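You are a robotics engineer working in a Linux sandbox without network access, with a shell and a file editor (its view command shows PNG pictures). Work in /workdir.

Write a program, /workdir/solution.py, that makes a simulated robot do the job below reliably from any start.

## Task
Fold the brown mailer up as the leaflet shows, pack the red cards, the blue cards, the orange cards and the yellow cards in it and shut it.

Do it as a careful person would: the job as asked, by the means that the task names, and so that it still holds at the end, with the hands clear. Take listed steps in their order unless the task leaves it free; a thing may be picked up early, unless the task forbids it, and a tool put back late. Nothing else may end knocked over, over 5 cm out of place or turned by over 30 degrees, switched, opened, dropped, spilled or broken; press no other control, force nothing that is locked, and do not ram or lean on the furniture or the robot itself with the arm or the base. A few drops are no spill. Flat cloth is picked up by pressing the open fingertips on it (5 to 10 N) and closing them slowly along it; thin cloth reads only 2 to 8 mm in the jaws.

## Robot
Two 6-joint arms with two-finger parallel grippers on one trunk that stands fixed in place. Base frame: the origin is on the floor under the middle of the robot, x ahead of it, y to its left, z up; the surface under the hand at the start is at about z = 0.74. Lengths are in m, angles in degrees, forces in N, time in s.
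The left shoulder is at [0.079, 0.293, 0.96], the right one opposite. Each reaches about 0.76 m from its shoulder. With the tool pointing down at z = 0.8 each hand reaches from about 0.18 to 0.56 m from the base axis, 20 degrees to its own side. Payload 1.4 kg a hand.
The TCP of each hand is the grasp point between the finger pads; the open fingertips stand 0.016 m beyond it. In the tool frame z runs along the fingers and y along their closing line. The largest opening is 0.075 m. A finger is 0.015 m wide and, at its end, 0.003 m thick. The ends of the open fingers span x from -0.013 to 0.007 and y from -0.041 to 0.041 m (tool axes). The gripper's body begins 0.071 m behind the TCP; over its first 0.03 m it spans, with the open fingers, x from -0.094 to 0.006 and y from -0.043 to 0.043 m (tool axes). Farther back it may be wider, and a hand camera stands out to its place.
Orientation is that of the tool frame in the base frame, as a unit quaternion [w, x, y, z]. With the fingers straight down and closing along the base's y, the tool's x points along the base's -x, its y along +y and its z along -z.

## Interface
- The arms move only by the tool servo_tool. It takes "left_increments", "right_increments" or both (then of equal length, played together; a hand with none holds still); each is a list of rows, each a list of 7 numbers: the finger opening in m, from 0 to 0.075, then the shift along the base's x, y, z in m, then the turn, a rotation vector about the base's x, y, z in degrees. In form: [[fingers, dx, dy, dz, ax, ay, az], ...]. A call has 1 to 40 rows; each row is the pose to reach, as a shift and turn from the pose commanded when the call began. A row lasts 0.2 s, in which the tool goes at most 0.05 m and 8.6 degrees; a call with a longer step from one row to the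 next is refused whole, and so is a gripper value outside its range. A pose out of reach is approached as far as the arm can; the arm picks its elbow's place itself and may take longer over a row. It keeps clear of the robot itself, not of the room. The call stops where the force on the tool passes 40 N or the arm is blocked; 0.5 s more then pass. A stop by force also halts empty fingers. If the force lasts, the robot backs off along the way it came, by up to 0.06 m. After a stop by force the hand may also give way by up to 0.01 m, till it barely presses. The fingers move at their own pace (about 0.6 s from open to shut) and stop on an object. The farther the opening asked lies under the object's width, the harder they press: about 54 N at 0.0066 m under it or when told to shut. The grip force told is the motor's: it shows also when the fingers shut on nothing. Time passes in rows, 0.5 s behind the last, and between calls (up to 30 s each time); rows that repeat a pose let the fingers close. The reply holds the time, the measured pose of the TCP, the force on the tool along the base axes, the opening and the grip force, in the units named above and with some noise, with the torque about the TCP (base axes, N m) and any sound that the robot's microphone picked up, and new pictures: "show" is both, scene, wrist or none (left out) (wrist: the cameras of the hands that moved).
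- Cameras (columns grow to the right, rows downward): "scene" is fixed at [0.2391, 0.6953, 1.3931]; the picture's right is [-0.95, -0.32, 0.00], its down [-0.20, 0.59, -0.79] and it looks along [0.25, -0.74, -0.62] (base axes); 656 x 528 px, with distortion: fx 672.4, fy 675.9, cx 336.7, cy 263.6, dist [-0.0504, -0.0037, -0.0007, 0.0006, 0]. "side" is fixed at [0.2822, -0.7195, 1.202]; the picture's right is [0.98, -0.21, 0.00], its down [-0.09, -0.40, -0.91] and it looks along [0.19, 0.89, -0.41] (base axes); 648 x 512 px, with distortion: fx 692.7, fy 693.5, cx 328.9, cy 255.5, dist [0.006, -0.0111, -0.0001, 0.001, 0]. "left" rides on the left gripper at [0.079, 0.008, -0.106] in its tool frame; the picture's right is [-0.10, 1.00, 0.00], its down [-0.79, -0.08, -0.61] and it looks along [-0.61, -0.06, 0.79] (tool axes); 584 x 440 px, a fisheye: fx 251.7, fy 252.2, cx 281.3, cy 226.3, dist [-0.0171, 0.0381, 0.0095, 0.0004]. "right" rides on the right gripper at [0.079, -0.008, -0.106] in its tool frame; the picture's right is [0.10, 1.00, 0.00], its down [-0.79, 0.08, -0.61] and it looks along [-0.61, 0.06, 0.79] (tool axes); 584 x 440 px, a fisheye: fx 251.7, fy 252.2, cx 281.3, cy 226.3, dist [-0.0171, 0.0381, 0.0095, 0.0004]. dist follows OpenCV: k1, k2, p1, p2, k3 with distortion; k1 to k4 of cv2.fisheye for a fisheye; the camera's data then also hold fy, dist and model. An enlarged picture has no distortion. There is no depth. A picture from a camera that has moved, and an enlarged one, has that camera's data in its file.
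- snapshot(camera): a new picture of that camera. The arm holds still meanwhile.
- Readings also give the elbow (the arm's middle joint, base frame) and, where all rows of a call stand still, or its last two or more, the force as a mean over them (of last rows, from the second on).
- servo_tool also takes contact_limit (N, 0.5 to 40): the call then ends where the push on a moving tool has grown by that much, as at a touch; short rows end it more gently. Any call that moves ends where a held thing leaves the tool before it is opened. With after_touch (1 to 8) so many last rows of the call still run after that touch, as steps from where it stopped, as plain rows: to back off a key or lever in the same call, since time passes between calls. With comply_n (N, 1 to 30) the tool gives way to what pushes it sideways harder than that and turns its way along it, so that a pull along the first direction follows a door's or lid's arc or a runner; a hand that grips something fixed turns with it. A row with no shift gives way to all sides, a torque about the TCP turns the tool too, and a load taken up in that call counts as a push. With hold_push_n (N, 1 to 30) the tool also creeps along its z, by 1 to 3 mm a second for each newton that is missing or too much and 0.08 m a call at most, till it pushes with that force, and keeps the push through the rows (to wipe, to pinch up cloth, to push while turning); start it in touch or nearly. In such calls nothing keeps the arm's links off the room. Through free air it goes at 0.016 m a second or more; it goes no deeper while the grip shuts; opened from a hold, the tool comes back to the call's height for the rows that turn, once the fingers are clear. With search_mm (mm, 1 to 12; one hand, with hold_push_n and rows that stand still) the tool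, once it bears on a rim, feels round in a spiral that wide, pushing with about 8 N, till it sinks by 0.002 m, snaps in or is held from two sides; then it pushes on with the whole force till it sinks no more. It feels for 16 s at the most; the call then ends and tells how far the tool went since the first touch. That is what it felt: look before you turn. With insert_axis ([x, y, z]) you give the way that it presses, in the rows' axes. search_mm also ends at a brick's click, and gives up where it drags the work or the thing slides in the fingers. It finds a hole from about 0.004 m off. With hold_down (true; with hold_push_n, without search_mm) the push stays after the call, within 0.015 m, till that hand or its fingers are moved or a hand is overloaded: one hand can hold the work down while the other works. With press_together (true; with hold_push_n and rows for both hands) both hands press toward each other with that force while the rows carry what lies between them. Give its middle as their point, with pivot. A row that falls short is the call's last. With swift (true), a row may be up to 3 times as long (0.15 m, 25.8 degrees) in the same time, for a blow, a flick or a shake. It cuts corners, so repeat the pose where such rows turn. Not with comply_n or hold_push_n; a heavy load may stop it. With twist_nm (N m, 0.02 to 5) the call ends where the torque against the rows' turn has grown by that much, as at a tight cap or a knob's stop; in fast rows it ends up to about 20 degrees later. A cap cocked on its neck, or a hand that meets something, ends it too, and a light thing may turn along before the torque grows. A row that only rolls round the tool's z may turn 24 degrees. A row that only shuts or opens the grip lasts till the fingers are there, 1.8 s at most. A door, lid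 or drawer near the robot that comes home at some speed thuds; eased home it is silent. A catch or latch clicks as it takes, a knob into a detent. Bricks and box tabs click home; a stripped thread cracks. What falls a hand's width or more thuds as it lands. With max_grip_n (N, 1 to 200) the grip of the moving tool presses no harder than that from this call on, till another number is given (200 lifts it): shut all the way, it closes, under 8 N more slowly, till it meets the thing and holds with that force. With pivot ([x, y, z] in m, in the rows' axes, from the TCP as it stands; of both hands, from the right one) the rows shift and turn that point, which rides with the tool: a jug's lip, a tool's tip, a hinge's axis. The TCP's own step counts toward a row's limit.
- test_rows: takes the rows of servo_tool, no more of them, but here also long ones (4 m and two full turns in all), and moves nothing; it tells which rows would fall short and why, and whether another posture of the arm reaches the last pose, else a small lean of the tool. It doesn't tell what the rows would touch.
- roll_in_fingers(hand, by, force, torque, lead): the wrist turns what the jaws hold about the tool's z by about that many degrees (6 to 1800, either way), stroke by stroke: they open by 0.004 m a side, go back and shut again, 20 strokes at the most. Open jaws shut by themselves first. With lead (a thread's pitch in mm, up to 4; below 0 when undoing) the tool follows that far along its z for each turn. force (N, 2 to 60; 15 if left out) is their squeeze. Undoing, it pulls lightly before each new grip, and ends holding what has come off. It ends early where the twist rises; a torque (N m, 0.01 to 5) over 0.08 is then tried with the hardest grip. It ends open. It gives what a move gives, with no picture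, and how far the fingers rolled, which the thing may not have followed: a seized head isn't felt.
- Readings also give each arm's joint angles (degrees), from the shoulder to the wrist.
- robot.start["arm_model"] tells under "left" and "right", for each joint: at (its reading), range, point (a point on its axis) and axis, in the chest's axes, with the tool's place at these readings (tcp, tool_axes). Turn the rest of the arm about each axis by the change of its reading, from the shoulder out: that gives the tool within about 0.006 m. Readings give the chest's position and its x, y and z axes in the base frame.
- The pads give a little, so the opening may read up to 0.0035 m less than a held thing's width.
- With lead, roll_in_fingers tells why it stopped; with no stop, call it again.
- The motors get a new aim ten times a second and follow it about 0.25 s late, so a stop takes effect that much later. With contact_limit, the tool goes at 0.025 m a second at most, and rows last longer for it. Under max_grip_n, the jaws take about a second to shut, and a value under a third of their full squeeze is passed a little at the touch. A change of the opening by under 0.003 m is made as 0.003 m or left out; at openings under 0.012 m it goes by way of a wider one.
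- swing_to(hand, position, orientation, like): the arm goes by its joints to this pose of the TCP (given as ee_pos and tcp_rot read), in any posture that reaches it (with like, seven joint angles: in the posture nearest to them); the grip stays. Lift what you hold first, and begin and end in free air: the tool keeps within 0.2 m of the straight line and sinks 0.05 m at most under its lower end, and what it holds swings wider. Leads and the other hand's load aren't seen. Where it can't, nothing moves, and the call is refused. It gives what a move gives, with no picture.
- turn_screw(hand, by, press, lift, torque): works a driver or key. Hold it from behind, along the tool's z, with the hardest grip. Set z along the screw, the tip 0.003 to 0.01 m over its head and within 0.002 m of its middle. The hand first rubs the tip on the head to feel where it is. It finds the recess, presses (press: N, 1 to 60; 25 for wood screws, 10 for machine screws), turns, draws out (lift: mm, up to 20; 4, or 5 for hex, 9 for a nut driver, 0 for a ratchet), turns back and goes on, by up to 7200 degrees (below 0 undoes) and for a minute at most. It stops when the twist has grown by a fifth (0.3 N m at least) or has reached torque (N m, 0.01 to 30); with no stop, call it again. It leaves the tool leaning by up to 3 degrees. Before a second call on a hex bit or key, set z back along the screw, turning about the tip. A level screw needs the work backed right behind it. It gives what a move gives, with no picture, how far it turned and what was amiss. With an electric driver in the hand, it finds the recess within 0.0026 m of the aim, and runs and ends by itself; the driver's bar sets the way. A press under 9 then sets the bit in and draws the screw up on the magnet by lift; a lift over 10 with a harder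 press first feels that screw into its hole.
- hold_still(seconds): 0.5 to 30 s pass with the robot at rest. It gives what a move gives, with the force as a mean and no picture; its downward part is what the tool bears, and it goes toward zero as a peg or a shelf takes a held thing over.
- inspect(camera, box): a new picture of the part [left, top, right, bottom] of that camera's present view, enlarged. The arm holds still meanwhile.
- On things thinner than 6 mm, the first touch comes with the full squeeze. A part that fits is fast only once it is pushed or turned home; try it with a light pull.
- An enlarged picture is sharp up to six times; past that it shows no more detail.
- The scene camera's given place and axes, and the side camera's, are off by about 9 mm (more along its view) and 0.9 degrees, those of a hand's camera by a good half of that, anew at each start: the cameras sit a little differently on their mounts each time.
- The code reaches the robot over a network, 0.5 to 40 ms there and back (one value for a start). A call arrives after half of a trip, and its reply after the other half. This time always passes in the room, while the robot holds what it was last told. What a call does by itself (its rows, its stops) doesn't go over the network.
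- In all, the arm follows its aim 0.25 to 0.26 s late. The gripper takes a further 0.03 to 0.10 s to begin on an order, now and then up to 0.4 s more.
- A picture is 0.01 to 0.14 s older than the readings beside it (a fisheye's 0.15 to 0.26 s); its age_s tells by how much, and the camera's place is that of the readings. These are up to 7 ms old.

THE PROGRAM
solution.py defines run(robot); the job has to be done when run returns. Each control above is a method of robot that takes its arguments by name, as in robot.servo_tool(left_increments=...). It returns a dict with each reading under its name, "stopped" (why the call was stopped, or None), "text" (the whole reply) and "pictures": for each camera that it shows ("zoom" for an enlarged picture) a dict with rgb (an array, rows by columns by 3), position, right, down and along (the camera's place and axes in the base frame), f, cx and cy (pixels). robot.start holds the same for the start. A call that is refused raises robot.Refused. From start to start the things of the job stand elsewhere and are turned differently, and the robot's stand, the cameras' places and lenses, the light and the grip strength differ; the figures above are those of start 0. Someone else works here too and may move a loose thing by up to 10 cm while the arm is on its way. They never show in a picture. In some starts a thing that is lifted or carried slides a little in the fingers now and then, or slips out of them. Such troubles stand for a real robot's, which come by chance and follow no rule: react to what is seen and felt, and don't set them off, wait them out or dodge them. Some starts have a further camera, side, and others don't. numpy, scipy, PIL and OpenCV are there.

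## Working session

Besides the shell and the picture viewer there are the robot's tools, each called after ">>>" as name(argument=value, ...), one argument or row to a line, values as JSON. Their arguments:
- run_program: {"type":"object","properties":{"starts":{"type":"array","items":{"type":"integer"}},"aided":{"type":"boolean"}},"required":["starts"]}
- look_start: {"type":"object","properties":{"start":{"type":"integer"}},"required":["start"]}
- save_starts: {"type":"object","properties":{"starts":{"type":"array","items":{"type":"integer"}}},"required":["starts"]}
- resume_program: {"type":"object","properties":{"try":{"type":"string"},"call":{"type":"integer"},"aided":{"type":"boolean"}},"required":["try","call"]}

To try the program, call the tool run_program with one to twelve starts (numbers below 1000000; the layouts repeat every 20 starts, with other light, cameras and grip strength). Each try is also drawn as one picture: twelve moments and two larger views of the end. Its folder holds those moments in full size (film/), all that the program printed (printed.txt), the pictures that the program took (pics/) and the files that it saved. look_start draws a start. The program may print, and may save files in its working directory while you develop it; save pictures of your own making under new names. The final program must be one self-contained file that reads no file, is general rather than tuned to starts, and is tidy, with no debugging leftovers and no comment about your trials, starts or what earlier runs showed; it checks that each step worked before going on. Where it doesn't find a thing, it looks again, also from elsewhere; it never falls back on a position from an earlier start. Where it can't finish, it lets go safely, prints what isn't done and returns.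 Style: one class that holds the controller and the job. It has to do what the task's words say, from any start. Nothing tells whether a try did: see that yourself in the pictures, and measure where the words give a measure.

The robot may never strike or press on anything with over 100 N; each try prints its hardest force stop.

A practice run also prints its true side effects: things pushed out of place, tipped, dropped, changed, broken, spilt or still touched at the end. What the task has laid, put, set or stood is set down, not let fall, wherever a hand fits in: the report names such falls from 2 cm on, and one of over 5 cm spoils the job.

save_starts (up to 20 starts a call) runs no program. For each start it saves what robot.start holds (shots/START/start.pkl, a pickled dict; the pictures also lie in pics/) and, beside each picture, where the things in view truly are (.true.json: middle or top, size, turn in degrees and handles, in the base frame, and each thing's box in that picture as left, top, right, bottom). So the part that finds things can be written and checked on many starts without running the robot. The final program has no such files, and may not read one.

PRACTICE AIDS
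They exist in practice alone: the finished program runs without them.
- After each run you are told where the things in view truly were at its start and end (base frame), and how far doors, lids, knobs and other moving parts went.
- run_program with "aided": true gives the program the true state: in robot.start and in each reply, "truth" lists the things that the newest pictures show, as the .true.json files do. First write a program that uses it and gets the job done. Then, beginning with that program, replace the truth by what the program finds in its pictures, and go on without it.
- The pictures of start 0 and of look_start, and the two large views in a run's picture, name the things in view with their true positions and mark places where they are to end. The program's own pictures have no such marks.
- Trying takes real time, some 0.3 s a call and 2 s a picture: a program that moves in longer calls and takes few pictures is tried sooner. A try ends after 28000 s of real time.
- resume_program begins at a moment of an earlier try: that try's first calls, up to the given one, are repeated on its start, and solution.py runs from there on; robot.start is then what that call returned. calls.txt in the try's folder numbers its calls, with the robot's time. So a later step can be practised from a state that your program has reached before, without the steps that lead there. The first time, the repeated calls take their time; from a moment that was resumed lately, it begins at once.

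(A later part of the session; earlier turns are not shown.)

```bash
cd /workdir && cat src/08_class* src/10_arm* src/20_look*
```

```text
class Setback(Exception):
    """A step did not work and trying again did not help."""


class Stopped(Setback):
    """A move ended before its last way point."""


class MailerPacker:
    def __init__(self, robot):
        self.robot = robot
        self.reading = robot.start
        self.arm = {s: self.load_arm(s) for s in HAND}
        self.mount = {s: inv(self.read_pose(s)) @ camera_pose(self.reading['pictures'][HAND[s]]) for s in HAND}
        self.trim = {s: np.zeros(12) for s in HAND}
        self.stand = np.eye(4)
        self.aim = {s: self.read_pose(s) for s in HAND}
        self.goal = {s: Way(self.tool(s), 1000 * self.reading[HAND[s] + '_grip_width'], np.zeros(3)) for s in HAND}
        self.drive = {s: (self.joints(s), np.zeros(6)) for s in HAND}
        self.box = np.eye(4)
        self.angles = {}
        self.locked = {}
        self.packs = {}
        self.packed = {}
        self.heard = []

    # ---- Kinematics ----

    def load_arm(self, s):
        start = self.robot.start
        model = start['arm_model'][HAND[s]]
        chest = pose(np.array(start['chest axes']).T, 1000 * np.array(start['chest position']))
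        axes = Rotation.from_matrix(np.array(model['tool_axes']).T).as_matrix()
        return dict(at=np.radians(model['at'])[JOINTS], range=np.radians(model['range'])[JOINTS],
                    point=apply(chest, 1000 * np.array(model['point'])[JOINTS]),
                    axis=np.array([unit(model['axis'][i]) for i in JOINTS]) @ chest[:3, :3].T,
                    tool=chest @ pose(axes, 1000 * np.array(model['tcp'])))

    def chain(self, s, q):
        """The tool's pose, and a point on and the axis of each joint."""
        arm, T, points, axes = self.arm[s], np.eye(4), [], []
        for point, axis, angle in zip(arm['point'], arm['axis'], q - arm['at']):
            points.append(T[:3, :3] @ point + T[:3, 3])
            axes.append(T[:3, :3] @ axis)
            T = T @ hinge(axis, point, angle)
        return T @ arm['tool'], np.array(points), np.array(axes)

    def solve(self, s, target, q):
        """The joint angles near q that put the tool at the target, and whether they do."""
        q = np.array(q, float)
        for _ in range(50):
            T, points, axes = self.chain(s, q)
            error = np.r_[(target[:3, 3] - T[:3, 3]) / 1000, rotvec(target[:3, :3] @ T[:3, :3].T)]
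            if np.abs(error).max() < 2e-5:
                break
            J = np.vstack([np.cross(axes, T[:3, 3] - points).T / 1000, axes.T])
            step = np.linalg.solve(J.T @ J + 1e-5 * np.eye(6), J.T @ error)
            q += step * min(1, 0.4 / np.abs(step).max())
        return q, np.abs(error).max() < 1e-3

    def weight_torque(self, s, q):
        T, P, axes = self.chain(s, q)
        centres = np.array([P[1], *(P[1:5] + P[2:6]) / 2, apply(T, [-35, 0, -100])])
        arms = np.array([LINK_WEIGHT[i:] @ (centres[i:] - P[i]) for i in range(6)]) / 1000
        return axes[:, 1] * arms[:, 0] - axes[:, 0] * arms[:, 1]

    def slack(self, s, q):
        """How far the joints truly lie from their readings."""
        return np.radians(self.trim[s][:6]) + DRIVE_GIVE * self.weight_torque(s, q)

    def read_pose(self, s):
        w, x, y, z = self.reading[HAND[s] + '_tcp_rot']
        return pose(Rotation.from_quat([x, y, z, w]).as_matrix(), 1000 * np.array(self.reading[HAND[s] + '_ee_pos']))

    def joints(self, s):
        return self.solve(s, self.read_pose(s), np.radians(self.reading[HAND[s] + '_joint angles'])[JOINTS])[0]

    def tool(self, s):
        q = self.joints(s)
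        return self.stand @ self.chain(s, q + self.slack(s, q))[0]

    def tip(self, s, point=TIP):
        return apply(inv(self.box) @ self.tool(s), point)

    def load(self, s):
        """The force with which the fingertips push, from how far the joints trail their aims."""
        q = self.joints(s)
        T, points, axes = self.chain(s, q)
        levers = np.cross(axes, apply(T, TIP) - points) / 1000
        weights = 1 / np.array([3, 3, 3, 1, 1, 1])
        torque = (self.solve(s, self.aim[s], q)[0] - self.drive[s][1] - q) / SERVO_GIVE
        return self.box[:3, :3].T @ np.linalg.lstsq(levers * weights[:, None], torque * weights, rcond=None)[0]

    def opening(self, s):
        return 1000 * self.reading[HAND[s] + '_grip_width']

    # ---- Motion ----

    def way(self, place, R, grip=0.0, point=TIP, push=(0, 0, 0)):
        """The tool's `point` at a place in the mailer's frame, pushing with a force in N."""
        return Way(self.box @ pose(R, place - R @ point), grip, self.box[:3, :3] @ push)

    def shifted(self, way, shift=(0, 0, 0), grip=None, push=(0, 0, 0)):
        R = self.box[:3, :3]
        return Way(pose(way.pose[:3, :3], way.pose[:3, 3] + R @ shift), way.grip if grip is None else grip, R @ push, way.at)

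    def command(self, s, way, q):
        """The pose to ask for so that the soft arm reaches the way point and pushes as it says."""
        q, _ = self.solve(s, inv(self.stand) @ way.pose, q)
        T, points, axes = self.chain(s, q)
        torque = np.cross(axes, apply(T, way.at) - points) @ way.push / 1000
        wanted = q - self.slack(s, q) + (SERVO_GIVE + DRIVE_GIVE) * torque
        last, lead = self.drive[s]
        self.drive[s] = wanted, np.clip(lead + 2 * (wanted - last), -JOINT_LAG, JOINT_LAG)
        return self.chain(s, sum(self.drive[s]))[0], q

    def move(self, paths, speed=120.0, rest=0, **options):
        """Runs the hands' way points side by side at a speed in mm/s."""
        paths = {s: [self.goal[s]] + (p if isinstance(p, list) else [p]) for s, p in paths.items()}
        rows = {s: [] for s in paths}
        q = {s: self.joints(s) for s in paths}
        for i in range(1, max(map(len, paths.values()))):
            legs = {s: (p[min(i - 1, len(p) - 1)], p[min(i, len(p) - 1)]) for s, p in paths.items()}
            count = max(self.row_count(a, b, speed) for a, b in legs.values())
            for s, (a, b) in legs.items():
                for t in np.arange(1, count + 1) / count:
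                    way = Way(blend(a.pose, b.pose, t), *(x + t * (y - x) for x, y in zip(a[1:], b[1:])))
                    aim, q[s] = self.command(s, way, q[s])
                    rows[s].append((aim, way.grip))
        for s in paths:
            rows[s] += rows[s][-1:] * rest
            self.goal[s] = paths[s][-1]
        self.play(rows, options)

    def settle(self, s, within=1.0):
        """In free air: takes out what the hand lies off its way point."""
        for _ in range(3):
            if np.linalg.norm(self.tip(s) - self.place(self.goal[s])) < within:
                break
            self.drive[s] = self.joints(s), self.drive[s][1]
            self.aim[s] = self.chain(s, sum(self.drive[s]))[0]
            self.move({s: self.goal[s]}, rest=1)

    @staticmethod
    def row_count(a, b, speed):
        shift = np.linalg.norm(b.pose[:3, 3] - a.pose[:3, 3]) + 2 * np.linalg.norm(b.push - a.push)
        angle = np.degrees(np.linalg.norm(rotvec(b.pose[:3, :3] @ a.pose[:3, :3].T)))
        return max(1, int(np.ceil(max(5 * shift / speed, angle / min(7, speed / 8), 1.5 * abs(b.grip - a.grip) / speed))))

    def play(self, rows, options):
        while any(rows.values()):
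            rows, increments = self.limit_steps(rows), {}
            for s, path in rows.items():
                start, part = self.aim[s], path[:40]
                increments[HAND[s] + '_increments'] = [
                    np.r_[np.clip(grip, 0, 75) / 1000, (T[:3, 3] - start[:3, 3]) / 1000,
                          np.degrees(rotvec(T[:3, :3] @ start[:3, :3].T))].tolist() for T, grip in part]
                self.aim[s] = part[-1][0]
            self.reading = self.robot.servo_tool(**increments, **options)
            text, done = self.reading['text'], 40
            self.heard += re.findall('click', text)
            if self.reading['stopped'] or 'short by' in text:
                idle = {s: self.aim[s] for s in HAND if s not in rows and self.reading['stopped']}
                self.aim.update({s: self.read_pose(s) for s in (*rows, *idle)})
                slip = re.search(r'row (\d+).*left the tool', text)
                if not slip:
                    self.goal.update({s: Way(self.tool(s), self.goal[s].grip, np.zeros(3)) for s in (*rows, *idle)})
                    raise Stopped(self.reading['stopped'] or 'a pose is out of reach')
                done = max(1, int(slip[1])) - 1
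                rows.update({s: [(T, self.goal[s].grip)] * len(rows[-s]) for s, T in idle.items()})
            rows = {s: path[done:] for s, path in rows.items()}

    def limit_steps(self, rows):
        """Splits the rows that are longer than the robot takes."""
        last, split = {s: self.aim[s] for s in rows}, {s: [] for s in rows}
        for row in zip(*rows.values()):
            steps = [inv(last[s]) @ T for s, (T, _) in zip(rows, row)]
            count = int(max(max(np.linalg.norm(D[:3, 3]) / 45, np.linalg.norm(rotvec(D[:3, :3])) / 0.14) for D in steps)) + 1
            for s, (T, grip) in zip(rows, row):
                split[s] += [(blend(last[s], T, (i + 1) / count), grip) for i in range(count)]
                last[s] = T
        return split

    def against(self, angles, panel, spot, R, grip=0.0, finger=(1, -1), gap=0.0):
        """The way point with the fingertip behind a spot of a panel's outer face, as deep as lets the
        finger just touch the panel."""
        T = panel_poses(angles)[panel]
        point = TIP + V * np.mean(finger) * grip / 2
        points = (finger_points(grip, finger) - point) @ R.T @ T[:3, :3] + [*spot, 0]
        depth = points[inside(PANELS[panel].outline, points), 2].max(initial=0)
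        return self.way(apply(T, [*spot, -HALF - depth - gap]), R, grip, point)

    # ---- Seeing ----

    def posture(self, s):
        """The joint angles, with the gears' backlash on the side that they last moved from."""
        return self.joints(s) - BACKLASH * self.drive[s][1] / JOINT_LAG

    def eye(self, s, q):
        return nudged(self.stand @ self.chain(s, q + self.slack(s, q))[0] @ self.mount[s], self.trim[s][6:])

    def picture(self, camera):
        picture = self.robot.snapshot(camera=camera)['pictures'][camera]
        return View(picture, materials(picture['rgb']), camera_pose(picture), (9, 0.9))

    def view(self, s):
        return self.picture(HAND[s])._replace(eye=self.eye(s, self.posture(s)), play=(0.7, 0.2))

    def tour(self):
        """Takes each hand's camera round the lookouts; gives the hand, its posture and the view of each."""
        middle, shots = np.clip(self.box[1, 3], -40, 40), []

        def lookout(s, x, y, height, *tilt):
            R = lean(s, *tilt)
            return Way(pose(R, [x, middle + s * y, TABLE + height] - R @ TIP), 75, np.zeros(3))

        self.move({s: lookout(s, *LOOKOUTS[-1]) for s in HAND})
        for s in HAND:
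            for place in LOOKOUTS:
                self.move({s: lookout(s, *place)}, speed=160, rest=1)
                shots.append((s, self.posture(s), self.view(s)))
        return shots

    def fit_arms(self, sights):
        """Sets the joints' offsets, the cameras' mounts, the trunk's stand and the blank's place so that
        each posture puts its camera where its picture of the blank was taken from."""
        box, spread = self.box, np.r_[12, 12, 1.2, 5, 0.5, 1, np.tile([1, 1, 1, 2, 2, 2, 4, 4, 5, 0.5, 0.5, 0.5], 2)]

        def errors(x):
            y = x * spread
            self.box = nudged(box, [*y[:2], 0, 0, 0, y[2]])
            self.stand = hinge([*y[4:6], 0], np.array([380, 0, TABLE]), np.radians(1)) @ pose(np.eye(3), y[3] * W)
            self.trim = dict(zip(HAND, y[6:].reshape(2, 12)))
            gaps = [self.mount[s] @ inv(self.box @ seen) @ self.eye(s, q) @ inv(self.mount[s]) for s, q, seen in sights]
            return np.r_[np.ravel([np.r_[D[:3, 3], 3 * np.degrees(rotvec(D[:3, :3]))] for D in gaps]) / 0.6, x]

        fit = least_squares(errors, np.zeros(len(spread)), loss='soft_l1', f_scale=2, max_nfev=15)
        return 0.6 * np.sqrt(np.mean(errors(fit.x)[:6 * len(sights)] ** 2))

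    def sight(self, view, search):
        """The view with its camera where the flat blank's edges put it, or None if they do not show."""
        if search:
            seen = find_shape([view], self.box, {}, np.arange(-9, 10, 3), 60)
            view = view._replace(eye=self.box @ inv(seen) @ view.eye)
        view, = refine([view._replace(play=(15, 3))], self.box, {}, (0.01,) * 3, {}, REACHES if search else REACHES[2:])[2]
        evidence = support([view], self.box, {})
        return view if (evidence > 0.2).sum() > max(120, 3 * (evidence < -0.15).sum()) else None

    def calibrate(self):
        """The arms lie some degrees from their readings: measures that against the flat blank."""
        shots = self.tour()
        for search in (True, False):
            views = [self.sight(view._replace(eye=self.eye(s, q)), search) for s, q, view in shots]
            sights = [(s, q, inv(self.box) @ view.eye) for (s, q, _), view in zip(shots, views) if view]
            error = self.fit_arms(sights)
            self.note('calibration', [sum(t[0] == s for t in sights) for s in HAND], error * 10)
        self.log('tour', [(s, q, view.picture) for s, q, view in shots])
        return [view._replace(eye=self.eye(s, q)) for s, q, view in shots]

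    def find_blank(self):
        start = self.robot.start['pictures']
        views = [View(p, materials(p['rgb']), camera_pose(p), (9, 0.9)) for p in (start[c] for c in ('scene', 'side') if c in start)]
        self.box = find_shape(views, pose(np.eye(3), [330, 0, TABLE + HALF]), {}, np.arange(-45, 46, 3), 220)
        self.box = refine(views, self.box, {}, (10, 10, 3), {}, REACHES)[0]

    def survey(self, views):
        """Maps the table, the packs, and how high the other things stand; chooses where to work."""
        scene = self.picture('scene')
        self.scene = (self.sight(scene, True) or scene).eye
        green, paper = (sum(from_above(view, name, 0) for view in views) for name in ('table', 'paper'))
        top = GRID[grown(grown(green >= 4, -8), 8)]
        self.table, edge = footprint([top]) > 0, top[:, 0].min()
        self.ground = np.zeros(self.table.shape)
        self.find_packs(views)
        loose = grown(footprint(panel_corners(self.box, {}) + [pack_corners(T) for T in self.packs.values()]), 12)
        other = grown(grown((green < 2) & ~loose & (GRID[..., 0] > edge + 20), -8), 8)
        leaflet = other & (paper >= 2) & (GRID[..., 0] > 550)
        self.ground = np.max([60 * (other & self.table), 1.9 * CELL * np.cumsum(leaflet, 0), 125 * (GRID[..., 0] < 175)], 0)
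        middle = np.clip(min(self.box[1, 3], top[:, 1].max() - 290), -55, 70)
        self.near, self.far = (pose(np.eye(3), [x, middle, TABLE + HALF]) for x in (np.clip(edge + 40, 275, 320), 395))
        self.station = self.near

    def find_packs(self, views, colours=COLOURS):
        """Tells whether all were seen."""
        found = {colour: find_pack(views, colour, self.table & (self.ground == 0)) for colour in colours if colour not in self.packed}
        self.packs.update({colour: T for colour, T in found.items() if T is not None})
        return all(T is not None for T in found.values())

    def match(self, views, box, creases):
        """The mailer's place and crease angles near the expected ones, and how well the views bear them out."""
        angles = dict(self.angles)
        box, _, views = refine(views, box, angles, (8, 8, 3), {}, REACHES[1:6])
        for name in creases:
            expected = angles.get(name, 0)
            angles[name] = scan_crease(views, box, angles, name, expected - max(45, expected), expected + 45)
        box, angles, views = refine(views, box, angles, (3, 3, 1), {name: 3.0 for name in angles if name not in self.locked}, REACHES[3:])
        return box, angles, np.mean(support(views, box, angles) > 0.2)

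    def look(self, *creases, hands=HAND):
        """Finds the mailer and the packs anew, and measures the creases named."""
        for ahead in (0, 80):
            self.park(*hands, ahead=ahead)
            views = [self.view(s) for s in hands] + [self.picture('scene')._replace(eye=self.scene, play=(1, 0.1))]
            self.log('look', ([(v.picture, v.eye, v.play) for v in views], self.box, dict(self.angles), creases))
            box, angles, share = self.match(views, self.box, creases)
            if share < 0.4:
                moved = find_shape(views, self.box, self.angles, np.arange(-30, 31, 3), 130)
                box, angles, share = max((box, angles, share), self.match(views, moved, creases), key=lambda fit: fit[2])
            self.share = share
            if share > 0.25:
                self.box, self.angles = box, angles
                self.find_packs(views)
                return
        raise Setback('the mailer is not to be seen')
```

```bash
cd /workdir && cat src/25_pack* src/90_dev*
```

```text
    # ---- Packs ----

    def obstacles(self, but):
        """Maps of how high things stand within reach of a finger and of the hand's bulk, without one pack."""
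        things = panel_corners(self.box, self.angles) + [pack_corners(T) for colour, T in self.packs.items() if colour != but]
        heights = np.max([self.ground] + [footprint([P]) * (P[:, 2].max() - TABLE) for P in things], 0)
        return [TABLE + cv2.dilate(heights, cv2.getStructuringElement(cv2.MORPH_ELLIPSE, (n, n))) for n in (3, 13)]

    def passable(self, s, ways, obstacles):
        """Whether the arm can go through the way points with its hand clear of things."""
        poses = [blend(a.pose, b.pose, t) for a, b in zip([self.goal[s]] + ways, ways) for t in (1 / 3, 2 / 3, 1)]
        fingers = finger_points(ways[-1].grip)[::3]
        for T in poses[::-1]:
            F, B = apply(T, fingers), apply(T, BULK[:, :3])
            if (F[:, 2] < on_map(obstacles[0], F)).any() or (B[:, 2] - BULK[:, 3] < on_map(obstacles[1], B) + 5).any():
                return False
        q, (low, high) = self.joints(s), self.arm[s]['range'].T
        for T in poses:
            q, reached = self.solve(s, T, q)
            if not reached or (np.minimum(q - low, high - q) < JOINT_MARGIN).any():
                return False
        return True

    def side_of(self, T):
        return LEFT if T[1, 3] > self.station[1, 3] else RIGHT

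    def grasp(self, s, T, tilt, grip=59.0):
        """The way point with the fingers astride a pack, leaning along it."""
        R = T[:3, :3] @ lean(s, 0, tilt)
        return Way(pose(R, apply(T, 3 * W) - R @ (TIP - 6 * W)), grip, np.zeros(3))

    def grasps(self, T, tilts, obstacles):
        """The hands, the pack's poses (it is the same after half a turn) and the tilts that would do."""
        for s in (self.side_of(T), -self.side_of(T)):
            for tilt in tilts:
                for held in sorted((T, nudged(T, 180 * np.r_[0, 0, 0, W])), key=lambda T: -T[0, 0] + s * T[1, 0]):
                    if self.passable(s, self.route(s, self.grasp(s, held, tilt), 150), obstacles):
                        yield s, held, tilt

    def busy(self):
        """Where the blank and the hands need the table while the mailer is folded."""
        x, y = self.near[:2, 3]
        zones = (200, 468, -228, 228), (360, 420, -262, 262), (200, 515, -158, 158), (200, x + 325, -155, 0), (200, 800, -120, 120)
        sweep = [P for t in np.linspace(0, 1, 5) for P in panel_corners(blend(self.box, self.station, t), self.angles)]
        return footprint([[(a, y + b) for a in zone[:2] for b in zone[2:]] for zone in zones] + sweep) > 0

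    def spots(self, s, taken, toward):
        """Poses for a pack on the free table: near a point, and turned so that the hand can lean outward."""
        free = grown(self.table, -4) & ~grown(taken | (self.ground > 0), 6) & (GRID[..., 0] > 360)
        outline = PACK * [(x, y, 0) for x in np.linspace(-1, 1, 7) for y in np.linspace(-1, 1, 5)]
        places, found = GRID[::2, ::2][free[::2, ::2]] + PACK[2] * W, []
        for swing in range(-30, 91, 15):
            R = turn(W, -s * swing)
            fit = places[on_map(free, places[:, None] + outline @ R.T).all(1)]
            cost = np.linalg.norm(fit[:, :2] - toward, axis=1) + 0.3 * abs(swing) + np.maximum(0, fit[:, 0] - 580 + abs(swing))
            found += [(cost[i], pose(R, fit[i])) for i in np.argsort(cost)[:150:6]]
        return [P for _, P in sorted(found, key=lambda spot: spot[0])]

    def pick(self, colour, s, held, tilt):
        """Tells whether the pack was still there and is now in the fingers."""
        self.make_room(s)
        self.move({s: self.route(s, self.shifted(self.grasp(s, held, tilt), 55 * W), 150)}, speed=160, rest=1)
        if not self.find_packs([self.view(s)], [colour]):
            return False
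        T = self.packs[colour]
        T = T if T[:3, 0] @ held[:3, 0] > 0 else nudged(T, 180 * np.r_[0, 0, 0, W])
        self.note('pick', colour, s, tilt, (T - held)[:2, 3])
        if np.linalg.norm(apply(T, 30 * U) - apply(held, 30 * U)) > 12:
            return False
        self.move({s: self.shifted(self.grasp(s, T, tilt), 18 * W)}, speed=80, rest=1)
        self.settle(s)
        self.move({s: self.grasp(s, T, tilt)}, speed=50, rest=1)
        self.move({s: self.grasp(s, T, tilt, 0)}, speed=400, rest=6, max_grip_n=12)
        if not self.holds_pack(s):
            self.let_go(s)
            return False
        self.move({s: self.shifted(self.goal[s], 26 * W)}, speed=60)
        return True

    def holds_pack(self, s):
        self.note('opening', self.opening(s))
        return 38 < self.opening(s) < 52

    def set_down(self, s, carry, down):
        """Carries a pack through the way points, and lays it down unless it has left the fingers."""
        self.move({s: carry}, speed=100, rest=1)
        if self.holds_pack(s):
            self.settle(s)
            self.move({s: down + [self.shifted(down[-1], push=-1.5 * W)]}, speed=40, rest=1)
        self.let_go(s)

    def let_go(self, s):
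        free = self.shifted(self.goal[s], grip=52)
        self.move({s: free}, speed=400, rest=3, max_grip_n=200)
        self.move({s: free._replace(pose=free.pose @ pose(np.eye(3), -70 * W))}, speed=70)

    def shift_pack(self, colour, taken, toward):
        """Moves a pack off the taken part of the table, toward a point. Tells whether there was a way."""
        obstacles = self.obstacles(colour)
        taken = taken | covered([T for name, T in self.packs.items() if name != colour], 8)
        grasps = list(islice(self.grasps(self.packs[colour], TILTS, obstacles), 3))
        for s, held, tilt in grasps:
            reach = self.route(s, self.grasp(s, held, tilt), 150)
            for spot in self.spots(s, taken, toward):
                down = self.grasp(s, spot, tilt)
                if self.passable(s, reach + [self.shifted(way, 26 * W) for way in (reach[-1], down)] + [down], obstacles):
                    self.note('shift', colour, held[:2, 3], spot[:2, 3], np.degrees(rotvec(spot[:3, :3])[2]))
                    if self.pick(colour, s, held, tilt):
                        self.set_down(s, [self.shifted(down, rise * W, 0) for rise in (26, 10)], [down._replace(grip=0)])
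                        self.packs[colour] = spot
                    return True
        return not grasps and self.drag_pack(colour, obstacles)

    def drag_pack(self, colour, obstacles):
        """Draws a pack that no hand can grasp into the open with a fingertip. Tells whether there was a way."""
        def distance(P):
            return np.linalg.norm(P[:2, 3] - self.handy(s))

        T = self.packs[colour]
        s, here = self.side_of(T), covered([T], 8)
        goals = [nudged(T, [*far * turn(W, a)[0], 0, 0, 0]) for far in range(30, 210, 25) for a in range(0, 360, 10)]
        for goal in sorted(goals, key=distance)[:120]:
            track = footprint([np.r_[pack_corners(T), pack_corners(goal)]]) > here
            if (obstacles[0][track] > TABLE).any() or not self.table[track].all():
                continue
            if distance(goal) > distance(T) - 40 and not any(self.grasps(goal, TILTS, obstacles)):
                continue
            for tilt in DRAG_TILTS:
                R = lean(s, *tilt)
                on, there = (Way(pose(R, apply(P, PACK[2] * W) - R @ TIP), 0, np.zeros(3)) for P in (T, goal))
                reach = self.route(s, self.shifted(on, 10 * W), 150)
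                if self.passable(s, reach + [self.shifted(there, 10 * W)], obstacles):
                    self.note('drag', colour, T[:2, 3], goal[:2, 3], tilt)
                    pull = 3 * unit((goal - T)[:3, 3]) - 6 * W
                    self.make_room(s)
                    self.move({s: reach}, speed=160)
                    self.move({s: [on, on._replace(push=-6 * W), on._replace(push=pull), there._replace(push=pull), there, there, self.shifted(there, 30 * W)]}, speed=50)
                    self.packs[colour] = goal
                    return True
        return False

    def handy(self, s):
        """Where a hand picks up best."""
        return 430, self.station[1, 3] + s * 200

    def lying_on(self, taken):
        """The packs that lie on a part of the table, the farthest first."""
        found = [colour for colour, T in self.packs.items() if (covered([T]) & grown(taken, -4)).any()]
        return sorted(found, key=lambda colour: -self.packs[colour][0, 3])

    def evict(self, taken, but=()):
        """Moves one of the packs off a part of the table. Tells whether there was a way."""
        return any(self.shift_pack(colour, taken, self.packs[colour][:2, 3]) for colour in self.lying_on(taken) if colour not in but)

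    def clear_table(self):
        """Moves the packs that lie in the way of the folding; where there is no room, first their neighbours."""
        for _ in range(10):
            busy = self.busy()
            crowding = self.lying_on(busy)
            wanted = (spot for T in map(self.packs.get, crowding) for spot in self.spots(self.side_of(T), busy, T[:2, 3])[:40])
            if not (self.evict(busy) or any(self.evict(busy | covered([spot], 10), crowding) for spot in wanted)):
                self.note('left crowding', list(crowding)) if crowding else 0
                return
            self.look()

    def look_inside(self, s):
        """Finds the packs in the box from right above it."""
        self.make_room(s)
        self.move({s: self.route(s, self.way((-20, 0, 235), lean(s, 0, 0, 25), 75, self.mount[s][:3, 3]), 115)}, rest=1)
        view, floor = self.view(s), footprint(panel_corners(self.box, {})[:1]) > 0
        self.log('inside', ([(view.picture, view.eye, view.play)], self.box, dict(self.angles), ()))
        for colour in COLOURS:
            T = None if MOCK else find_pack([view], colour, floor)
            if T is not None and on_map(floor, T[:3, 3]):
                self.packed[colour] = inv(self.box) @ T
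                self.packs.pop(colour, None)
        self.note('inside', *[(c, T[:2, 3].round().tolist(), round(np.degrees(np.arctan(-T[0, 0] / T[1, 0])))) for c, T in self.packed.items()])

    def pack(self, colour):
        """Lays a pack in its quarter of the box. The hand leans away from the nearer wall to keep its fingers off it."""
        u, roll = (30, -16) if COLOURS.index(colour) < 2 else (-26, 11)
        side = (LEFT, RIGHT)[COLOURS.index(colour) % 2]
        for s, held, tilt in self.grasps(self.packs[colour], PACKING_TILTS, self.obstacles(colour)):
            def at(u, v, rise, roll=roll):
                T = pose(turn(V, roll) @ turn(W, -s * 90), [u, v, HALF + PACK[2] * cos(roll) + PACK[1] * sin(abs(roll)) + rise])
                return self.grasp(s, self.box @ T, tilt, 0)

            if self.pick(colour, s, held, tilt):
                carry = [at(0, s * 200, 26, 0), at(0, s * 160, 66, 0), at(u / 2, side * 41, 66), at(u, side * 41, 24)]
                self.set_down(s, carry, [at(u, side * 41, 4), at(u, side * 36, 0)])
                self.look_inside(s)
                if MOCK: self.packed[colour] = self.packs.pop(colour)
            return True
        return False


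import pickle, json, time, os
np.set_printoptions(precision=1, suppress=True, linewidth=170)
MOCK = False
CFG = json.load(open('/workdir/src/cfg.json'))
NAMES = {'front wall': 'front', 'back wall': 'back', 'lid': 'lid', 'tuck flap': 'flap', 'lid flap': 'flap', 'flap': 'flap'}
for _s in HAND:
    for _a, _b in (('back ear', 'back ear'), ('front ear', 'front ear'), ('outer wall', 'outer'), ('wall top', 'top'), ('inner wall', 'inner'), ('lid wing', 'wing')):
        NAMES[HAND[_s] + ' ' + _a] = (_b, _s)
def short(n): return n if isinstance(n, str) else ''.join(w[0] for w in n[0].split()) + 'LR'[n[1] < 0]
class Proxy:
    def __init__(s, robot): s._r = robot; s.n = 0; s.start = robot.start; s.Refused = robot.Refused
    def __getattr__(s, name):
        f = getattr(s._r, name)
        def g(**kw):
            s.n += 1; r = f(**kw)
            odd = [l for l in r['text'].split('\n') if name == 'servo_tool' and not l.startswith(('t:', 'left_', 'right_', 'chest', 'left joints allow', 'right joints allow', 'stops so far'))]
            if odd: print('NOTE', s.n, [o[:230] for o in odd])
            if name == 'hold_still' and hasattr(s, 'job'): s.job.reading = r
            return r
        return g
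class Dev(MailerPacker):
    def dev_hook(self, *a): pass
    def trace(self, panel, a, f, off):
        true = ''
        if CFG.get('truth', 1) and not MOCK and len(self.traced) % 3 == 2: self.peek(None, at=apply(panel_poses(self.angles)[panel], PANELS[panel].point), cams=('scene',)); true = '=%.0f' % self.fresh.get(panel, -99) + (',%.0f,%.0f' % tuple(self.fresh.get((k, panel[1]), -99) for k in ('top', 'inner')) if panel[0] == 'outer' else '')
        self.traced.append('%.0f%s/%.1f(%.0f,%.0f)' % (a, true, f, *off[:2]))
    def bend(self, s, panel, *a, **k):
        self.traced = []; r = super().bend(s, panel, *a, **k)
        if not MOCK: print('  B', short(panel), ' '.join(self.traced))
        return r
    def load(self, s): return np.full(3, 1e-9) * 0 + [0, 0, 1e-9] if MOCK else super().load(s)
    def log(self, tag, data):
        if not MOCK: pickle.dump(data, open('log_%03d_%s.pkl' % (self.robot.n, tag), 'wb'))
    def set_gauge(self):
        if MOCK or not CFG.get('truth', 1): return
        self.peek(None); self.gauge = self.box @ inv(self.true_box); D = inv(self.true_box) @ self.box
        print('gauge', D[:3, 3], '%.1f' % np.degrees(rotvec(D[:3, :3])[2]), 'near', self.near[:2, 3])
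    def calibrate(self):
        if MOCK: self.tour(); return []
        return super().calibrate()
    def survey(self, views):
        if MOCK:
            self.__dict__.update(pickle.load(open('/workdir/tmp/maps/%d.pkl' % self.robot._r.tag, 'rb'))); self.station = self.near; self.ground[GRID[..., 0] < 175] = 125; return
        super().survey(views); self.set_gauge()
        self.log('map', {k: getattr(self, k) for k in ('table', 'ground', 'near', 'far', 'packs', 'box')})
    def find_packs(self, views, colours=COLOURS):
        return True if MOCK else super().find_packs(views, colours)
    def view(self, s):
        return View(None, None, None, None) if MOCK else super().view(s)
    def holds_pack(self, s): return MOCK or super().holds_pack(s)
    def look(self, *creases, hands=HAND):
        if MOCK: return self.park(*hands)
        super().look(*creases, hands=hands)
        if not CFG.get('truth', 1):
            return print('#%d look %.2f' % (self.robot.n, self.share), self.box[:2, 3], '%.1f' % np.degrees(rotvec(self.box[:3, :3])[2]), ' '.join('%s %.0f' % (short(k), self.angles[k]) for k in creases))
        box, angles, packs = self.box, dict(self.angles), dict(self.packs); self.peek(None)
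        for k in angles:
            if k not in self.fresh: self.true_angles[k] = angles[k]
        D = inv(self.gauge @ self.true_box) @ box; T = self.true_angles
        print('#%d look %.2f at' % (self.robot.n, self.share), box[:2, 3].round(), '%.0f' % np.degrees(rotvec(box[:3, :3])[2]), 'err', D[:2, 3], '%.1f' % np.degrees(rotvec(D[:3, :3])[2]),
              ' '.join('%s %.0f' % (short(k), T.get(k, 0)) + '(%+.0f)' % (angles[k] - T.get(k, 0)) * (k in self.fresh) for k in angles if k in creases or abs(angles[k] - T.get(k, 0)) > 4))
        self.log('truth', (self.gauge @ self.true_box, dict(T), set(self.fresh), {c: self.seen.get(c + ' cards') for c in COLOURS}, self.gauge))
        if CFG.get('truth', 1) == 2: self.box = self.gauge @ self.true_box; self.angles = {k: T.get(k, 0) for k in angles}
    def note(self, *a): print(*[np.round(x, 1) if isinstance(x, (float, np.ndarray)) else x for x in a])
    def zoom(self, cam, half=190, at=(30, 0, 45)):
        p = self.first['pictures'][cam]
        C = pose(np.stack([p['right'], p['down'], p['along']], 1), 1000 * np.array(p['position']))
        P = apply(inv(C) @ self.box, at); u = P[:2] / P[2] * p['f'] + [p['cx'], p['cy']]; r = half * p['f'] / P[2]; h, w = p['rgb'].shape[:2]
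        out = self.robot.inspect(camera=cam, box=[int(max(0, u[0] - r)), int(max(0, u[1] - r * .8)), int(min(w, u[0] + r)), int(min(h, u[1] + r * .8))])
        if not MOCK: cv2.imwrite('z%d.jpg' % self.robot.n, out['pictures']['zoom']['rgb'][..., ::-1])
        return out
    def peek(self, tag, half=230, at=(50, 0, 45), cams=('scene', 'side')):
        if MOCK or not CFG.get('truth', 1): return
        A, seen = {}, {}
        for cam in cams:
            if cam not in self.first['pictures']: continue
            for t in self.zoom(cam, half, at).get('truth') or []:
                seen[t['name']] = t
                if 'now' in t: A[NAMES.get(t['name'][13:], t['name'])] = t['now']
        self.fresh = A; self.true_angles = {**getattr(self, 'true_angles', {}), **A}; self.seen = {**getattr(self, 'seen', {}), **seen}
        m = seen.get('brown mailer'); where = ''
        if m:
            self.true_box = self.box_of(seen); D = inv(self.box) @ self.gauge @ self.true_box
            where = 'off %s %.1f tilt %s' % (D[:2, 3], np.degrees(rotvec(D[:3, :3])[2]), m['tilt'])
        old = getattr(self, 'told', {}); self.told = dict(self.true_angles)
        if tag: print('#%d t%.0f %s:' % (self.robot.n, self.reading['t'], tag), ' '.join('%s %.0f' % (short(k), v) for k, v in sorted(A.items(), key=lambda kv: short(kv[0])) if abs(v - old.get(k, 0)) > 2), where)
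    def tips(self, s, point=(0, 0, 8), r=95):
        p = self.first['pictures'][HAND[s]]; u = project(p, apply(inv(self.mount[s]), point))
        out = self.robot.inspect(camera=HAND[s], box=[int(u[0] - r), int(u[1] - r * .6), int(u[0] + r), int(u[1] + r * .6)])
        cv2.imwrite('z%d.jpg' % self.robot.n, out['pictures']['zoom']['rgb'][..., ::-1]); return self.robot.n
    def wrench(self, s, point):
        q = self.joints(s); T, P, A = self.chain(s, q)
        torque = (self.solve(s, self.aim[s], q)[0] - self.drive[s][1] - q) / SERVO_GIVE
        J = np.c_[np.cross(A, apply(T, point) - P) / 1000, A]; w = np.linalg.lstsq(J, torque, rcond=1e-3)[0]
        true = self.stand @ self.chain(s, q + self.slack(s, q) - DRIVE_GIVE * torque)[0]
        return self.box[:3, :3].T @ w[:3], self.box[:3, :3].T @ w[3:], inv(self.box) @ true, np.degrees(q)
    def box_of(self, seen):
        m = seen['brown mailer']; P, Q = [[0, 0]], [m['centre'][:2]]
        for n, t in seen.items():
            k = NAMES.get(n[13:])
            if k and 'pivot' in t:
                pn = PANELS[k]; T = panel_poses(self.true_angles)[pn.parent]
                if pn.parent == 'base' or (pn.parent in ('back', ) and abs(self.true_angles.get('back', 0)) < 1 and k == 'lid') or k[0] == 'top': P.append(apply(T, pn.point)[:2]); Q.append(t['pivot'][:2])
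        P, Q = np.array(P, float), 1000 * np.array(Q); yaw = np.radians(m['yaw'] + 90)
        if len(P) > 2:
            p, q = P - P.mean(0), Q - Q.mean(0); y2 = np.arctan2((p[:, 0] * q[:, 1] - p[:, 1] * q[:, 0]).sum(), (p * q).sum()); yaw += np.clip(y2 - yaw, -0.009, 0.009)
        R = rot(yaw * W); return pose(R, [*(Q.mean(0) - R[:2, :2] @ P.mean(0)), 741.5])
    def checkpoint(self, name):
        if MOCK: return
        pickle.dump(({k: ({s: tuple(w) for s, w in v.items()} if k == 'goal' else v) for k, v in self.__dict__.items() if k not in ('robot', 'dev_hook')}, self.robot.n), open('ck_%s.pkl' % name, 'wb'))
        print('== checkpoint', name, 'call', self.robot.n)
def run(robot):
    robot = Proxy(robot)
    if CFG.get('resume'):
        job = Dev.__new__(Dev); d, robot.n = pickle.load(open('/workdir/runs/%s/ck_%s.pkl' % tuple(CFG['resume']), 'rb')); job.__dict__.update(d); job.robot = robot; job.reading = robot.start; job.goal = {s: Way(*w) for s, w in job.goal.items()}
        for k in ('locked', 'packed'): job.__dict__.setdefault(k, {})
    else:
        job = Dev(robot); job.first = robot.start; job.true_angles = {}
        job.gauge = np.eye(4)
        if MOCK: job.box = job.box_of({t['name']: t for t in robot.start['truth']})
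        job.log('start', robot.start)
    env = dict(globals(), j=job); robot.job = job
    for i, step in enumerate(CFG['steps']):
        if step.startswith('@'): job.checkpoint(step[1:])
        else:
            try: exec(open('/workdir/src/' + step[1:]).read() if step[0] == '<' else step, env)
            except Setback as e: print('SETBACK', step, e, file=None); break
    print('END t %.0f' % job.reading['t'])
```

```bash
cd /workdir && sed -n 1,260p src/30_fold*
```

```text
    # ---- Holding ----

    def place(self, way):
        return apply(inv(self.box) @ way.pose, TIP)

    def route(self, s, way, height, wide=None):
        """Way points that rise to a height, go round the mailer that wide, and come down to the way point."""
        ways = [self.shifted(w, max(0, height - self.place(w)[2]) * (W - np.clip(w.pose[0, 3] / 150 - 3.2, 0, 0.7) * U))
                for w in (self.goal[s], way)]
        if wide:
            ways[1:1] = [self.shifted(w, max(0, wide - s * self.place(w)[1]) * s * V) for w in ways]
        return ways + [way]

    def hold_down(self, s, spot, R, span=0, slant=20, force=20.0):
        way = self.way([*spot, HALF], R, span, CORNER)
        self.move({s: self.route(s, self.shifted(way, 16 * W - slant * U), 75) + [self.shifted(way, 9 * W)]})
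        self.move({s: [way, self.shifted(way, push=-force * W)]}, speed=60)

    def lift_off(self, s, slant=12):
        here = self.shifted(self.goal[s])
        self.move({s: [here, here, self.shifted(here, 12 * W)]}, speed=80)
        above = self.shifted(here, 75 * W - slant * U)
        self.move({s: [self.shifted(here, 18 * W - slant * U), above, self.shifted(above, max(0, 130 - s * self.place(here)[1]) * s * V)]})

    def park(self, *hands, ahead=0):
        """Takes hands up beside the mailer, where their cameras see all of it."""
        x, y = np.clip(self.box[:2, 3], (300, -60), (400, 70))
        ways = {}
        for s in hands:
            R = lean(s, 0, 25, 50 + ahead / 2)
            ways[s] = self.route(s, Way(pose(R, [x - 20 + ahead, y + s * 165, TABLE + 150] - R @ TIP), 75, np.zeros(3)), 150)
        self.move(ways, speed=160, rest=1)

    # ---- Creasing ----

    def pinch_up(self, s, edge, inward, R, length, force, angle=40):
        """Raises a flat panel with one hand: one fingertip presses on the card beyond the crease while
        the other squeezes the panel's edge and rolls it up. Tells whether the edge stayed on the pad."""
        across = V * np.sign(inward @ R[:, 1])
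        foot = edge + (length + 74) / 2 * inward + HALF * W

        def at(a, grip, push=0.0):
            reach = foot - edge - length * ((1 - cos(a)) * inward + sin(a) * W) + HALF * W
            span = 75 if grip == 75 else np.linalg.norm(reach)
            roll = rot(np.cross(W, inward) * np.arctan2(-reach[2], reach @ inward))
            way = self.way(foot, roll @ R, grip, CORNER + across * span / 2, -push * W)
            return way._replace(at=CORNER + across * span / 5)

        self.move({s: self.route(s, self.shifted(at(0, 75), 10 * W), 75)})
        self.settle(s)
        self.move({s: [at(0, 75), at(0, 75, force)]}, speed=50, rest=1)
        self.move({s: at(0, 20, force)}, speed=400, rest=7, max_grip_n=0.55 * force)
        first = self.opening(s)
        if first > length:
            self.move({s: [at(a, 20, force) for a in np.linspace(0, angle, 5)[1:]]}, speed=18, rest=2)
        held = first > length and self.opening(s) > length - 6
        self.note('pinch', first, self.opening(s), self.tip(s, CORNER - across * self.opening(s) / 2)[2])
        self.move({s: self.goal[s]._replace(grip=75)}, speed=400, rest=3, max_grip_n=200)
        loose = self.shifted(self.goal[s])
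        self.move({s: [loose, self.shifted(loose, 12 * W - 6 * inward), self.shifted(at(8, 75), 40 * W - 8 * inward)]}, speed=80)
        return held

    def bend(self, s, panel, at, first, most, limit=14.0, by_side=True):
        """Folds a crease with the way points at(angle), where the finger lies over the panel's side edge
        or its far edge. The arm is soft, so at each step it pushes as hard as it was pushed back at
        the last, square to the contact so as not to slip. Gives the angle reached."""
        axis, reached, force = PANELS[panel].axis, first, 0.0
        self.move({s: at(first)}, speed=60)
        for _ in range(30):
            angle = reached + np.clip((most - reached) / 3, 5, 12)
            way, T = at(angle), panel_poses({**self.angles, panel: angle})[panel]
            normal, outward = T[:3, 2], T[:3, :3] @ np.cross(W, axis)
            edge = outward if by_side else T[:3, :3] @ axis
            finger = unit(np.cross(np.cross(edge, self.box[:3, :3].T @ way.pose[:3, 2]), edge))
            push = unit(normal - 0.1 * outward - 0.8 * min(0, normal @ finger) * finger)
            self.move({s: self.shifted(way, push=force * push)}, speed=70)
            lever = (apply(inv(T), self.place(way)) - PANELS[panel].point) @ np.cross(W, axis)
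            lag = (self.place(way) - self.tip(s)) @ push / (push @ normal)
            reached, force = max(reached, angle - np.degrees(lag / max(lever, 35))), max(0, self.load(s) @ push)
            self.angles[panel] = max(first, 0.654 * reached - 8)
            self.trace(panel, reached, force, T[:3, :3].T @ (self.tip(s) - self.place(way)))
            if reached > most - 3 or force > limit:
                break
        return reached

    def set_crease(self, s, panel, at, first, most, rest, away, **options):
        """Folds a crease, holds it so that it springs back less, and takes the finger away."""
        most = self.bend(s, panel, at, first, most, **options)
        self.peek('pressed', at=(100, 0, 20))
        self.dwell(30)
        back = [at(a) for a in np.linspace(max(most, rest), rest, 7)]
        self.move({s: back + [self.shifted(back[-1], away)]}, speed=80)

    def fold_over(self, s, panel, crease, length, R, hold, most):
        """Gets a pad behind a panel's raised edge and folds the panel over while the other hand holds:
        first by its edge, then by its face."""
        inward, first = np.cross(PANELS[panel].axis, W), max(12, self.angles[panel] - 15)
        pad, slope = TIP - V * 20 * np.sign(inward @ R[:, 1]), np.degrees(np.arcsin(inward @ R[:, 2]))

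        def at(a):
            along, normal = sin(a) * W - cos(a) * inward, -sin(a) * inward - cos(a) * W
            bite = 14 * (sin(slope) * inward - cos(slope) * W if a < 90 - slope else -along)
            place = crease + length * along + HALF * normal + bite
            return self.way(place + max(0, 2 - place[2]) * W, R, 40, pad)

        self.move({s: self.route(s, self.shifted(at(first), 25 * W - 18 * inward), 45) + [self.shifted(at(first), 4 * W - 10 * inward)]}, speed=90)
        self.hold_down(-s, *hold)
        self.move({s: self.shifted(at(first), -6 * inward)}, speed=60)
        self.set_crease(s, panel, at, first, most, 60, 48 * W - 8 * inward, by_side=False)
        self.lift_off(-s)

    def dwell(self, seconds):
        """Card that is held folded springs back less."""
        for _ in range(round(seconds / 30)):
            self.reading = self.robot.hold_still(seconds=30)

    def make_room(self, s):
        """Takes the other hand out to its own side."""
        other = self.goal[-s]
        rise, shift = max(0, 85 - self.place(other)[2]) * W, max(0, 190 + s * self.place(other)[1]) * -s * V
        self.move({-s: [self.shifted(other, rise), self.shifted(other, rise + shift)]})

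    def lift_panel(self, name, least, s, *pinch):
        """Gets a flat panel's edge off the table, so that a finger finds room under it."""
        def attempt(_):
            self.arrange()
            self.make_room(s)
            self.angles[name] = 12 if self.pinch_up(s, *pinch) else 3
            self.look(name)

        self.insist(lambda: self.angles.get(name, 0) > least, attempt, 'a panel does not come off the table', 5)

    def crease_wing(self, s, most):
        name = 'wing', s
        self.lift_panel(name, 6, s, np.array([200, s * 130, 0]), -s * V, lean(s, 0, 33), 48, 20, 36)
        self.fold_over(s, name, np.array([200, s * 82, 0]), 48, lean(s, 20, 33), ((185, -s * 26), lean(-s, 22, 25)), most)
        self.look(name)

    def lift_side(self, s):
        self.lift_panel(('inner', s), 10, s, np.array([0, s * 213.2, 0]), -s * V, lean(s, 0, 15), 59, 20, 48)

    def crease_front_wall(self, s, most):
        self.lift_panel('front', 6, s, np.array([-121.7, s * 40, 0]), U, lean(s, 0, 20, 90), 57.7, 26)
        self.fold_over(s, 'front', np.array([-64, s * 22, 0]), 57.7, lean(s, -18, 38, 90), ((23, -s * 30), lean(-s, -2, 36, 90), 0, 0, 25), most)
        self.angles.update({('front ear', s): -20, ('front ear', -s): -20})
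        self.look('front', ('front ear', s), ('front ear', -s))

    def slide(self, target):
        """Draws the blank over the table with a fingertip on each side wall."""
        def spot(s, box, height=0.0, push=(0, 0, 0)):
            R, u = lean(s, 0, 4, 80), np.clip(285 - apply(self.box, s * 135 * V)[0], 10, 50)
            return Way(pose(R, apply(box, (u, s * 135, HALF + height)) - R @ TIP), 0, np.array(push, float))

        press = -12 * W
        self.move({s: self.route(s, spot(s, self.box, 9), 75) for s in HAND})
        self.move({s: [spot(s, self.box), spot(s, self.box, 0, press)] for s in HAND}, speed=40, rest=1)
        drag = {s: press + 6 * unit((spot(s, target).pose - spot(s, self.box).pose)[:3, 3] + 1e-6) for s in HAND}
        self.move({s: [spot(s, blend(self.box, target, t), 0, drag[s]) for t in np.linspace(0, 1, 5)] for s in HAND}, speed=60, rest=1)
        self.move({s: [spot(s, target, 0, press), spot(s, target), spot(s, target, 75)] for s in HAND}, speed=80)
        self.box = target
        self.look()

    def sweep(self, panel, angle, spot, R, gap=0.0, grip=0.0, finger=(1, -1)):
        """The way point behind a panel whose crease is at that angle."""
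        return self.against({**self.angles, panel: angle}, panel, spot, R, grip, finger, gap)

    def above_table(self, way, height=1.5):
        low = apply(inv(self.box) @ way.pose, finger_points(way.grip))[:, 2].min()
        return way._replace(pose=self.shifted(way, max(0, height - HALF - low) * W).pose)

    def wing_grip(self, s, grip=0.0, back=0.0, pitch=0.0, rise=0.0, force=0.0):
        """The way point astride an upright wing, for the back wall's angle and the lid's pitch; the force bends the wall."""
        lid = panel_poses({'back': back, 'lid': pitch - back})['lid']
        way = self.way(apply(lid, (148, s * (82 + 15 * cos(self.angles['wing', s])), 19.5 + rise)), lid[:3, :3] @ lean(s), grip, np.zeros(3), force * (cos(back) * W - sin(back) * U))
        return way._replace(at=apply(inv(way.pose) @ self.box @ lid, (105, s * (82 - 35 * sin(back)), 0)))

    def crease_flap(self, s, most):
        """One hand lifts a flat lid by its wing, so that the other gets a finger under the flap."""
        def at(a, gap=0.0):
            spot = np.interp(a, [25, 90], [285, 280]), s * np.interp(a, [15, 50, 150], [63, 58, 52])
            R, grip = lean(s, np.interp(a, [60, 130], [56, 45]), 18), np.interp(a, [100, 140], [40, 0])
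            return self.above_table(self.sweep('flap', a, spot, R, gap, grip, (s,)))

        first = max(15, self.angles.get('flap', 0))
        start = at(first, gap=1)
        self.move({s: self.route(s, self.shifted(start, 22 * s * V + 5 * W), 75, 130)})
        if self.angles.get('flap', 0) < 15:
            self.move({-s: self.route(-s, self.wing_grip(-s, 40, rise=58), 62) + [self.wing_grip(-s, 40)]})
            self.move({-s: self.wing_grip(-s)}, speed=60, rest=4)
            self.move({-s: self.wing_grip(-s, pitch=2, rise=12)}, speed=60, rest=1)
            self.peek('lifted', at=(200, 0, 20))
            self.move({s: start}, speed=50, rest=1)
            self.move({-s: [self.wing_grip(-s, pitch=2, rise=3), self.wing_grip(-s, 30, pitch=2, rise=3)]}, speed=60, rest=2)
            self.move({-s: self.wing_grip(-s, 30, rise=58)})
        self.hold_down(-s, (160, s * 15), lean(-s, 28, 28), force=24)
        self.peek('held', at=(200, 0, 20))
        self.set_crease(s, 'flap', at, first, most, 45, 50 * s * V + 50 * W)
        self.lift_off(-s)
        self.look('flap')

    def crease_back_wall(self, s, most):
        """Takes the lid by a wing and carries it over the base, nearly level: that folds the back wall
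        forward and the lid back, out of the hands' way. Then draws the blank to the station."""
        at = partial(self.wing_grip, s)
        R, first = lean(-s, 12, 34, 90), self.angles.get('back', 0)
        pitch = first + self.angles.get('lid', 0)
        self.move({s: self.route(s, at(40, first, pitch, 58), 62) + [at(40, first, pitch)]})
        self.hold_down(-s, (-22, -s * 21), R, slant=0, force=26)
        self.move({s: at(0, first, pitch)}, speed=60, rest=4)
        self.note('wing grip', self.opening(s))
        arc = np.linspace(first, most, 10)[1:]
        force = np.interp(arc, [30, 70], [9.5, 7.3])
        self.move({s: [at(0, a, a / 12, 0, f) for a, f in zip(arc, force)],
                   -s: [self.shifted(self.goal[-s], push=0.85 * f * sin(a) * U - 26 * W) for a, f in zip(arc, force)]}, speed=60, rest=2)
        self.peek('z')
        self.dwell(30)
        self.move({s: [at(0, a, 12) for a in np.linspace(most, 92, 5)], -s: self.shifted(self.goal[-s], push=-18 * W)}, speed=60, rest=2)
        self.lift_off(-s, slant=0)
        self.make_room(s)
        self.angles.update(back=88, lid=-75)
        self.box = self.station = self.far
        self.move({s: at(0, 92, 12)}, speed=70, rest=2)
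        self.move({s: at(30, 92, 12)}, speed=100, rest=2)
        self.move({s: at(30, 92, 12, 55)})
        self.angles.update({'back': 75, 'lid': -70, ('back ear', s): -10, ('back ear', -s): -10})
        self.look('back', 'lid', ('back ear', s), ('back ear', -s))

    def crease_ear(self, s, end, most):
        """Folds an ear in past the right angle; `end` is 1 at the back and -1 at the front."""
        name = ('back ear' if end > 0 else 'front ear', s)

        def at(a, gap=0.0):
            R = lean(s, 52, 32) if end > 0 else lean(s, np.interp(a, [100, 140], [-12, 0]), 38, 90)
            return self.sweep(name, a, (end * 87, s * 135), R, gap)

        first = self.angles.get(name, 0)
        start = at(first, gap=12)
        self.hold_base(-s)
        self.move({s: self.route(s, self.shifted(start, 30 * s * V + 25 * W), 85, 175) + [start]})
        self.set_crease(s, name, at, first, most, 65, 45 * s * V + 25 * W, limit=6)
        self.lift_off(-s, slant=0)
        self.look(name, name[0].split()[0], 'lid')

    def hold_base(self, s):
        self.hold_down(s, (-14, s * 34), lean(s, 0, 28, 84), slant=0, force=18)

    def hold_ear(self, s):
        """Takes a back ear and presses it onto the base, which sets the back wall upright."""
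        ear, first = ('back ear', s), self.angles['back']

        def at(a, grip=0.0, down=0.0):
            place = apply(panel_poses({**self.angles, 'back': a})[ear], (92, s * 130, 0))
            return self.way(place, turn(V, 90 - a) @ lean(s, 0, 32, 90 - self.angles[ear]), grip, TIP, -down * W)

        self.move({s: self.route(s, self.shifted(at(first, 36), 42 * W), 90)})
        self.settle(s)
        self.move({s: at(first, 36)}, speed=80)
        self.move({s: at(first)}, speed=60, rest=3)
        self.move({s: [at(a, 0, 5) for a in np.linspace(first, 90, 4)] + [at(90, 0, 16)]}, speed=50)
        self.angles['back'] = 90
```

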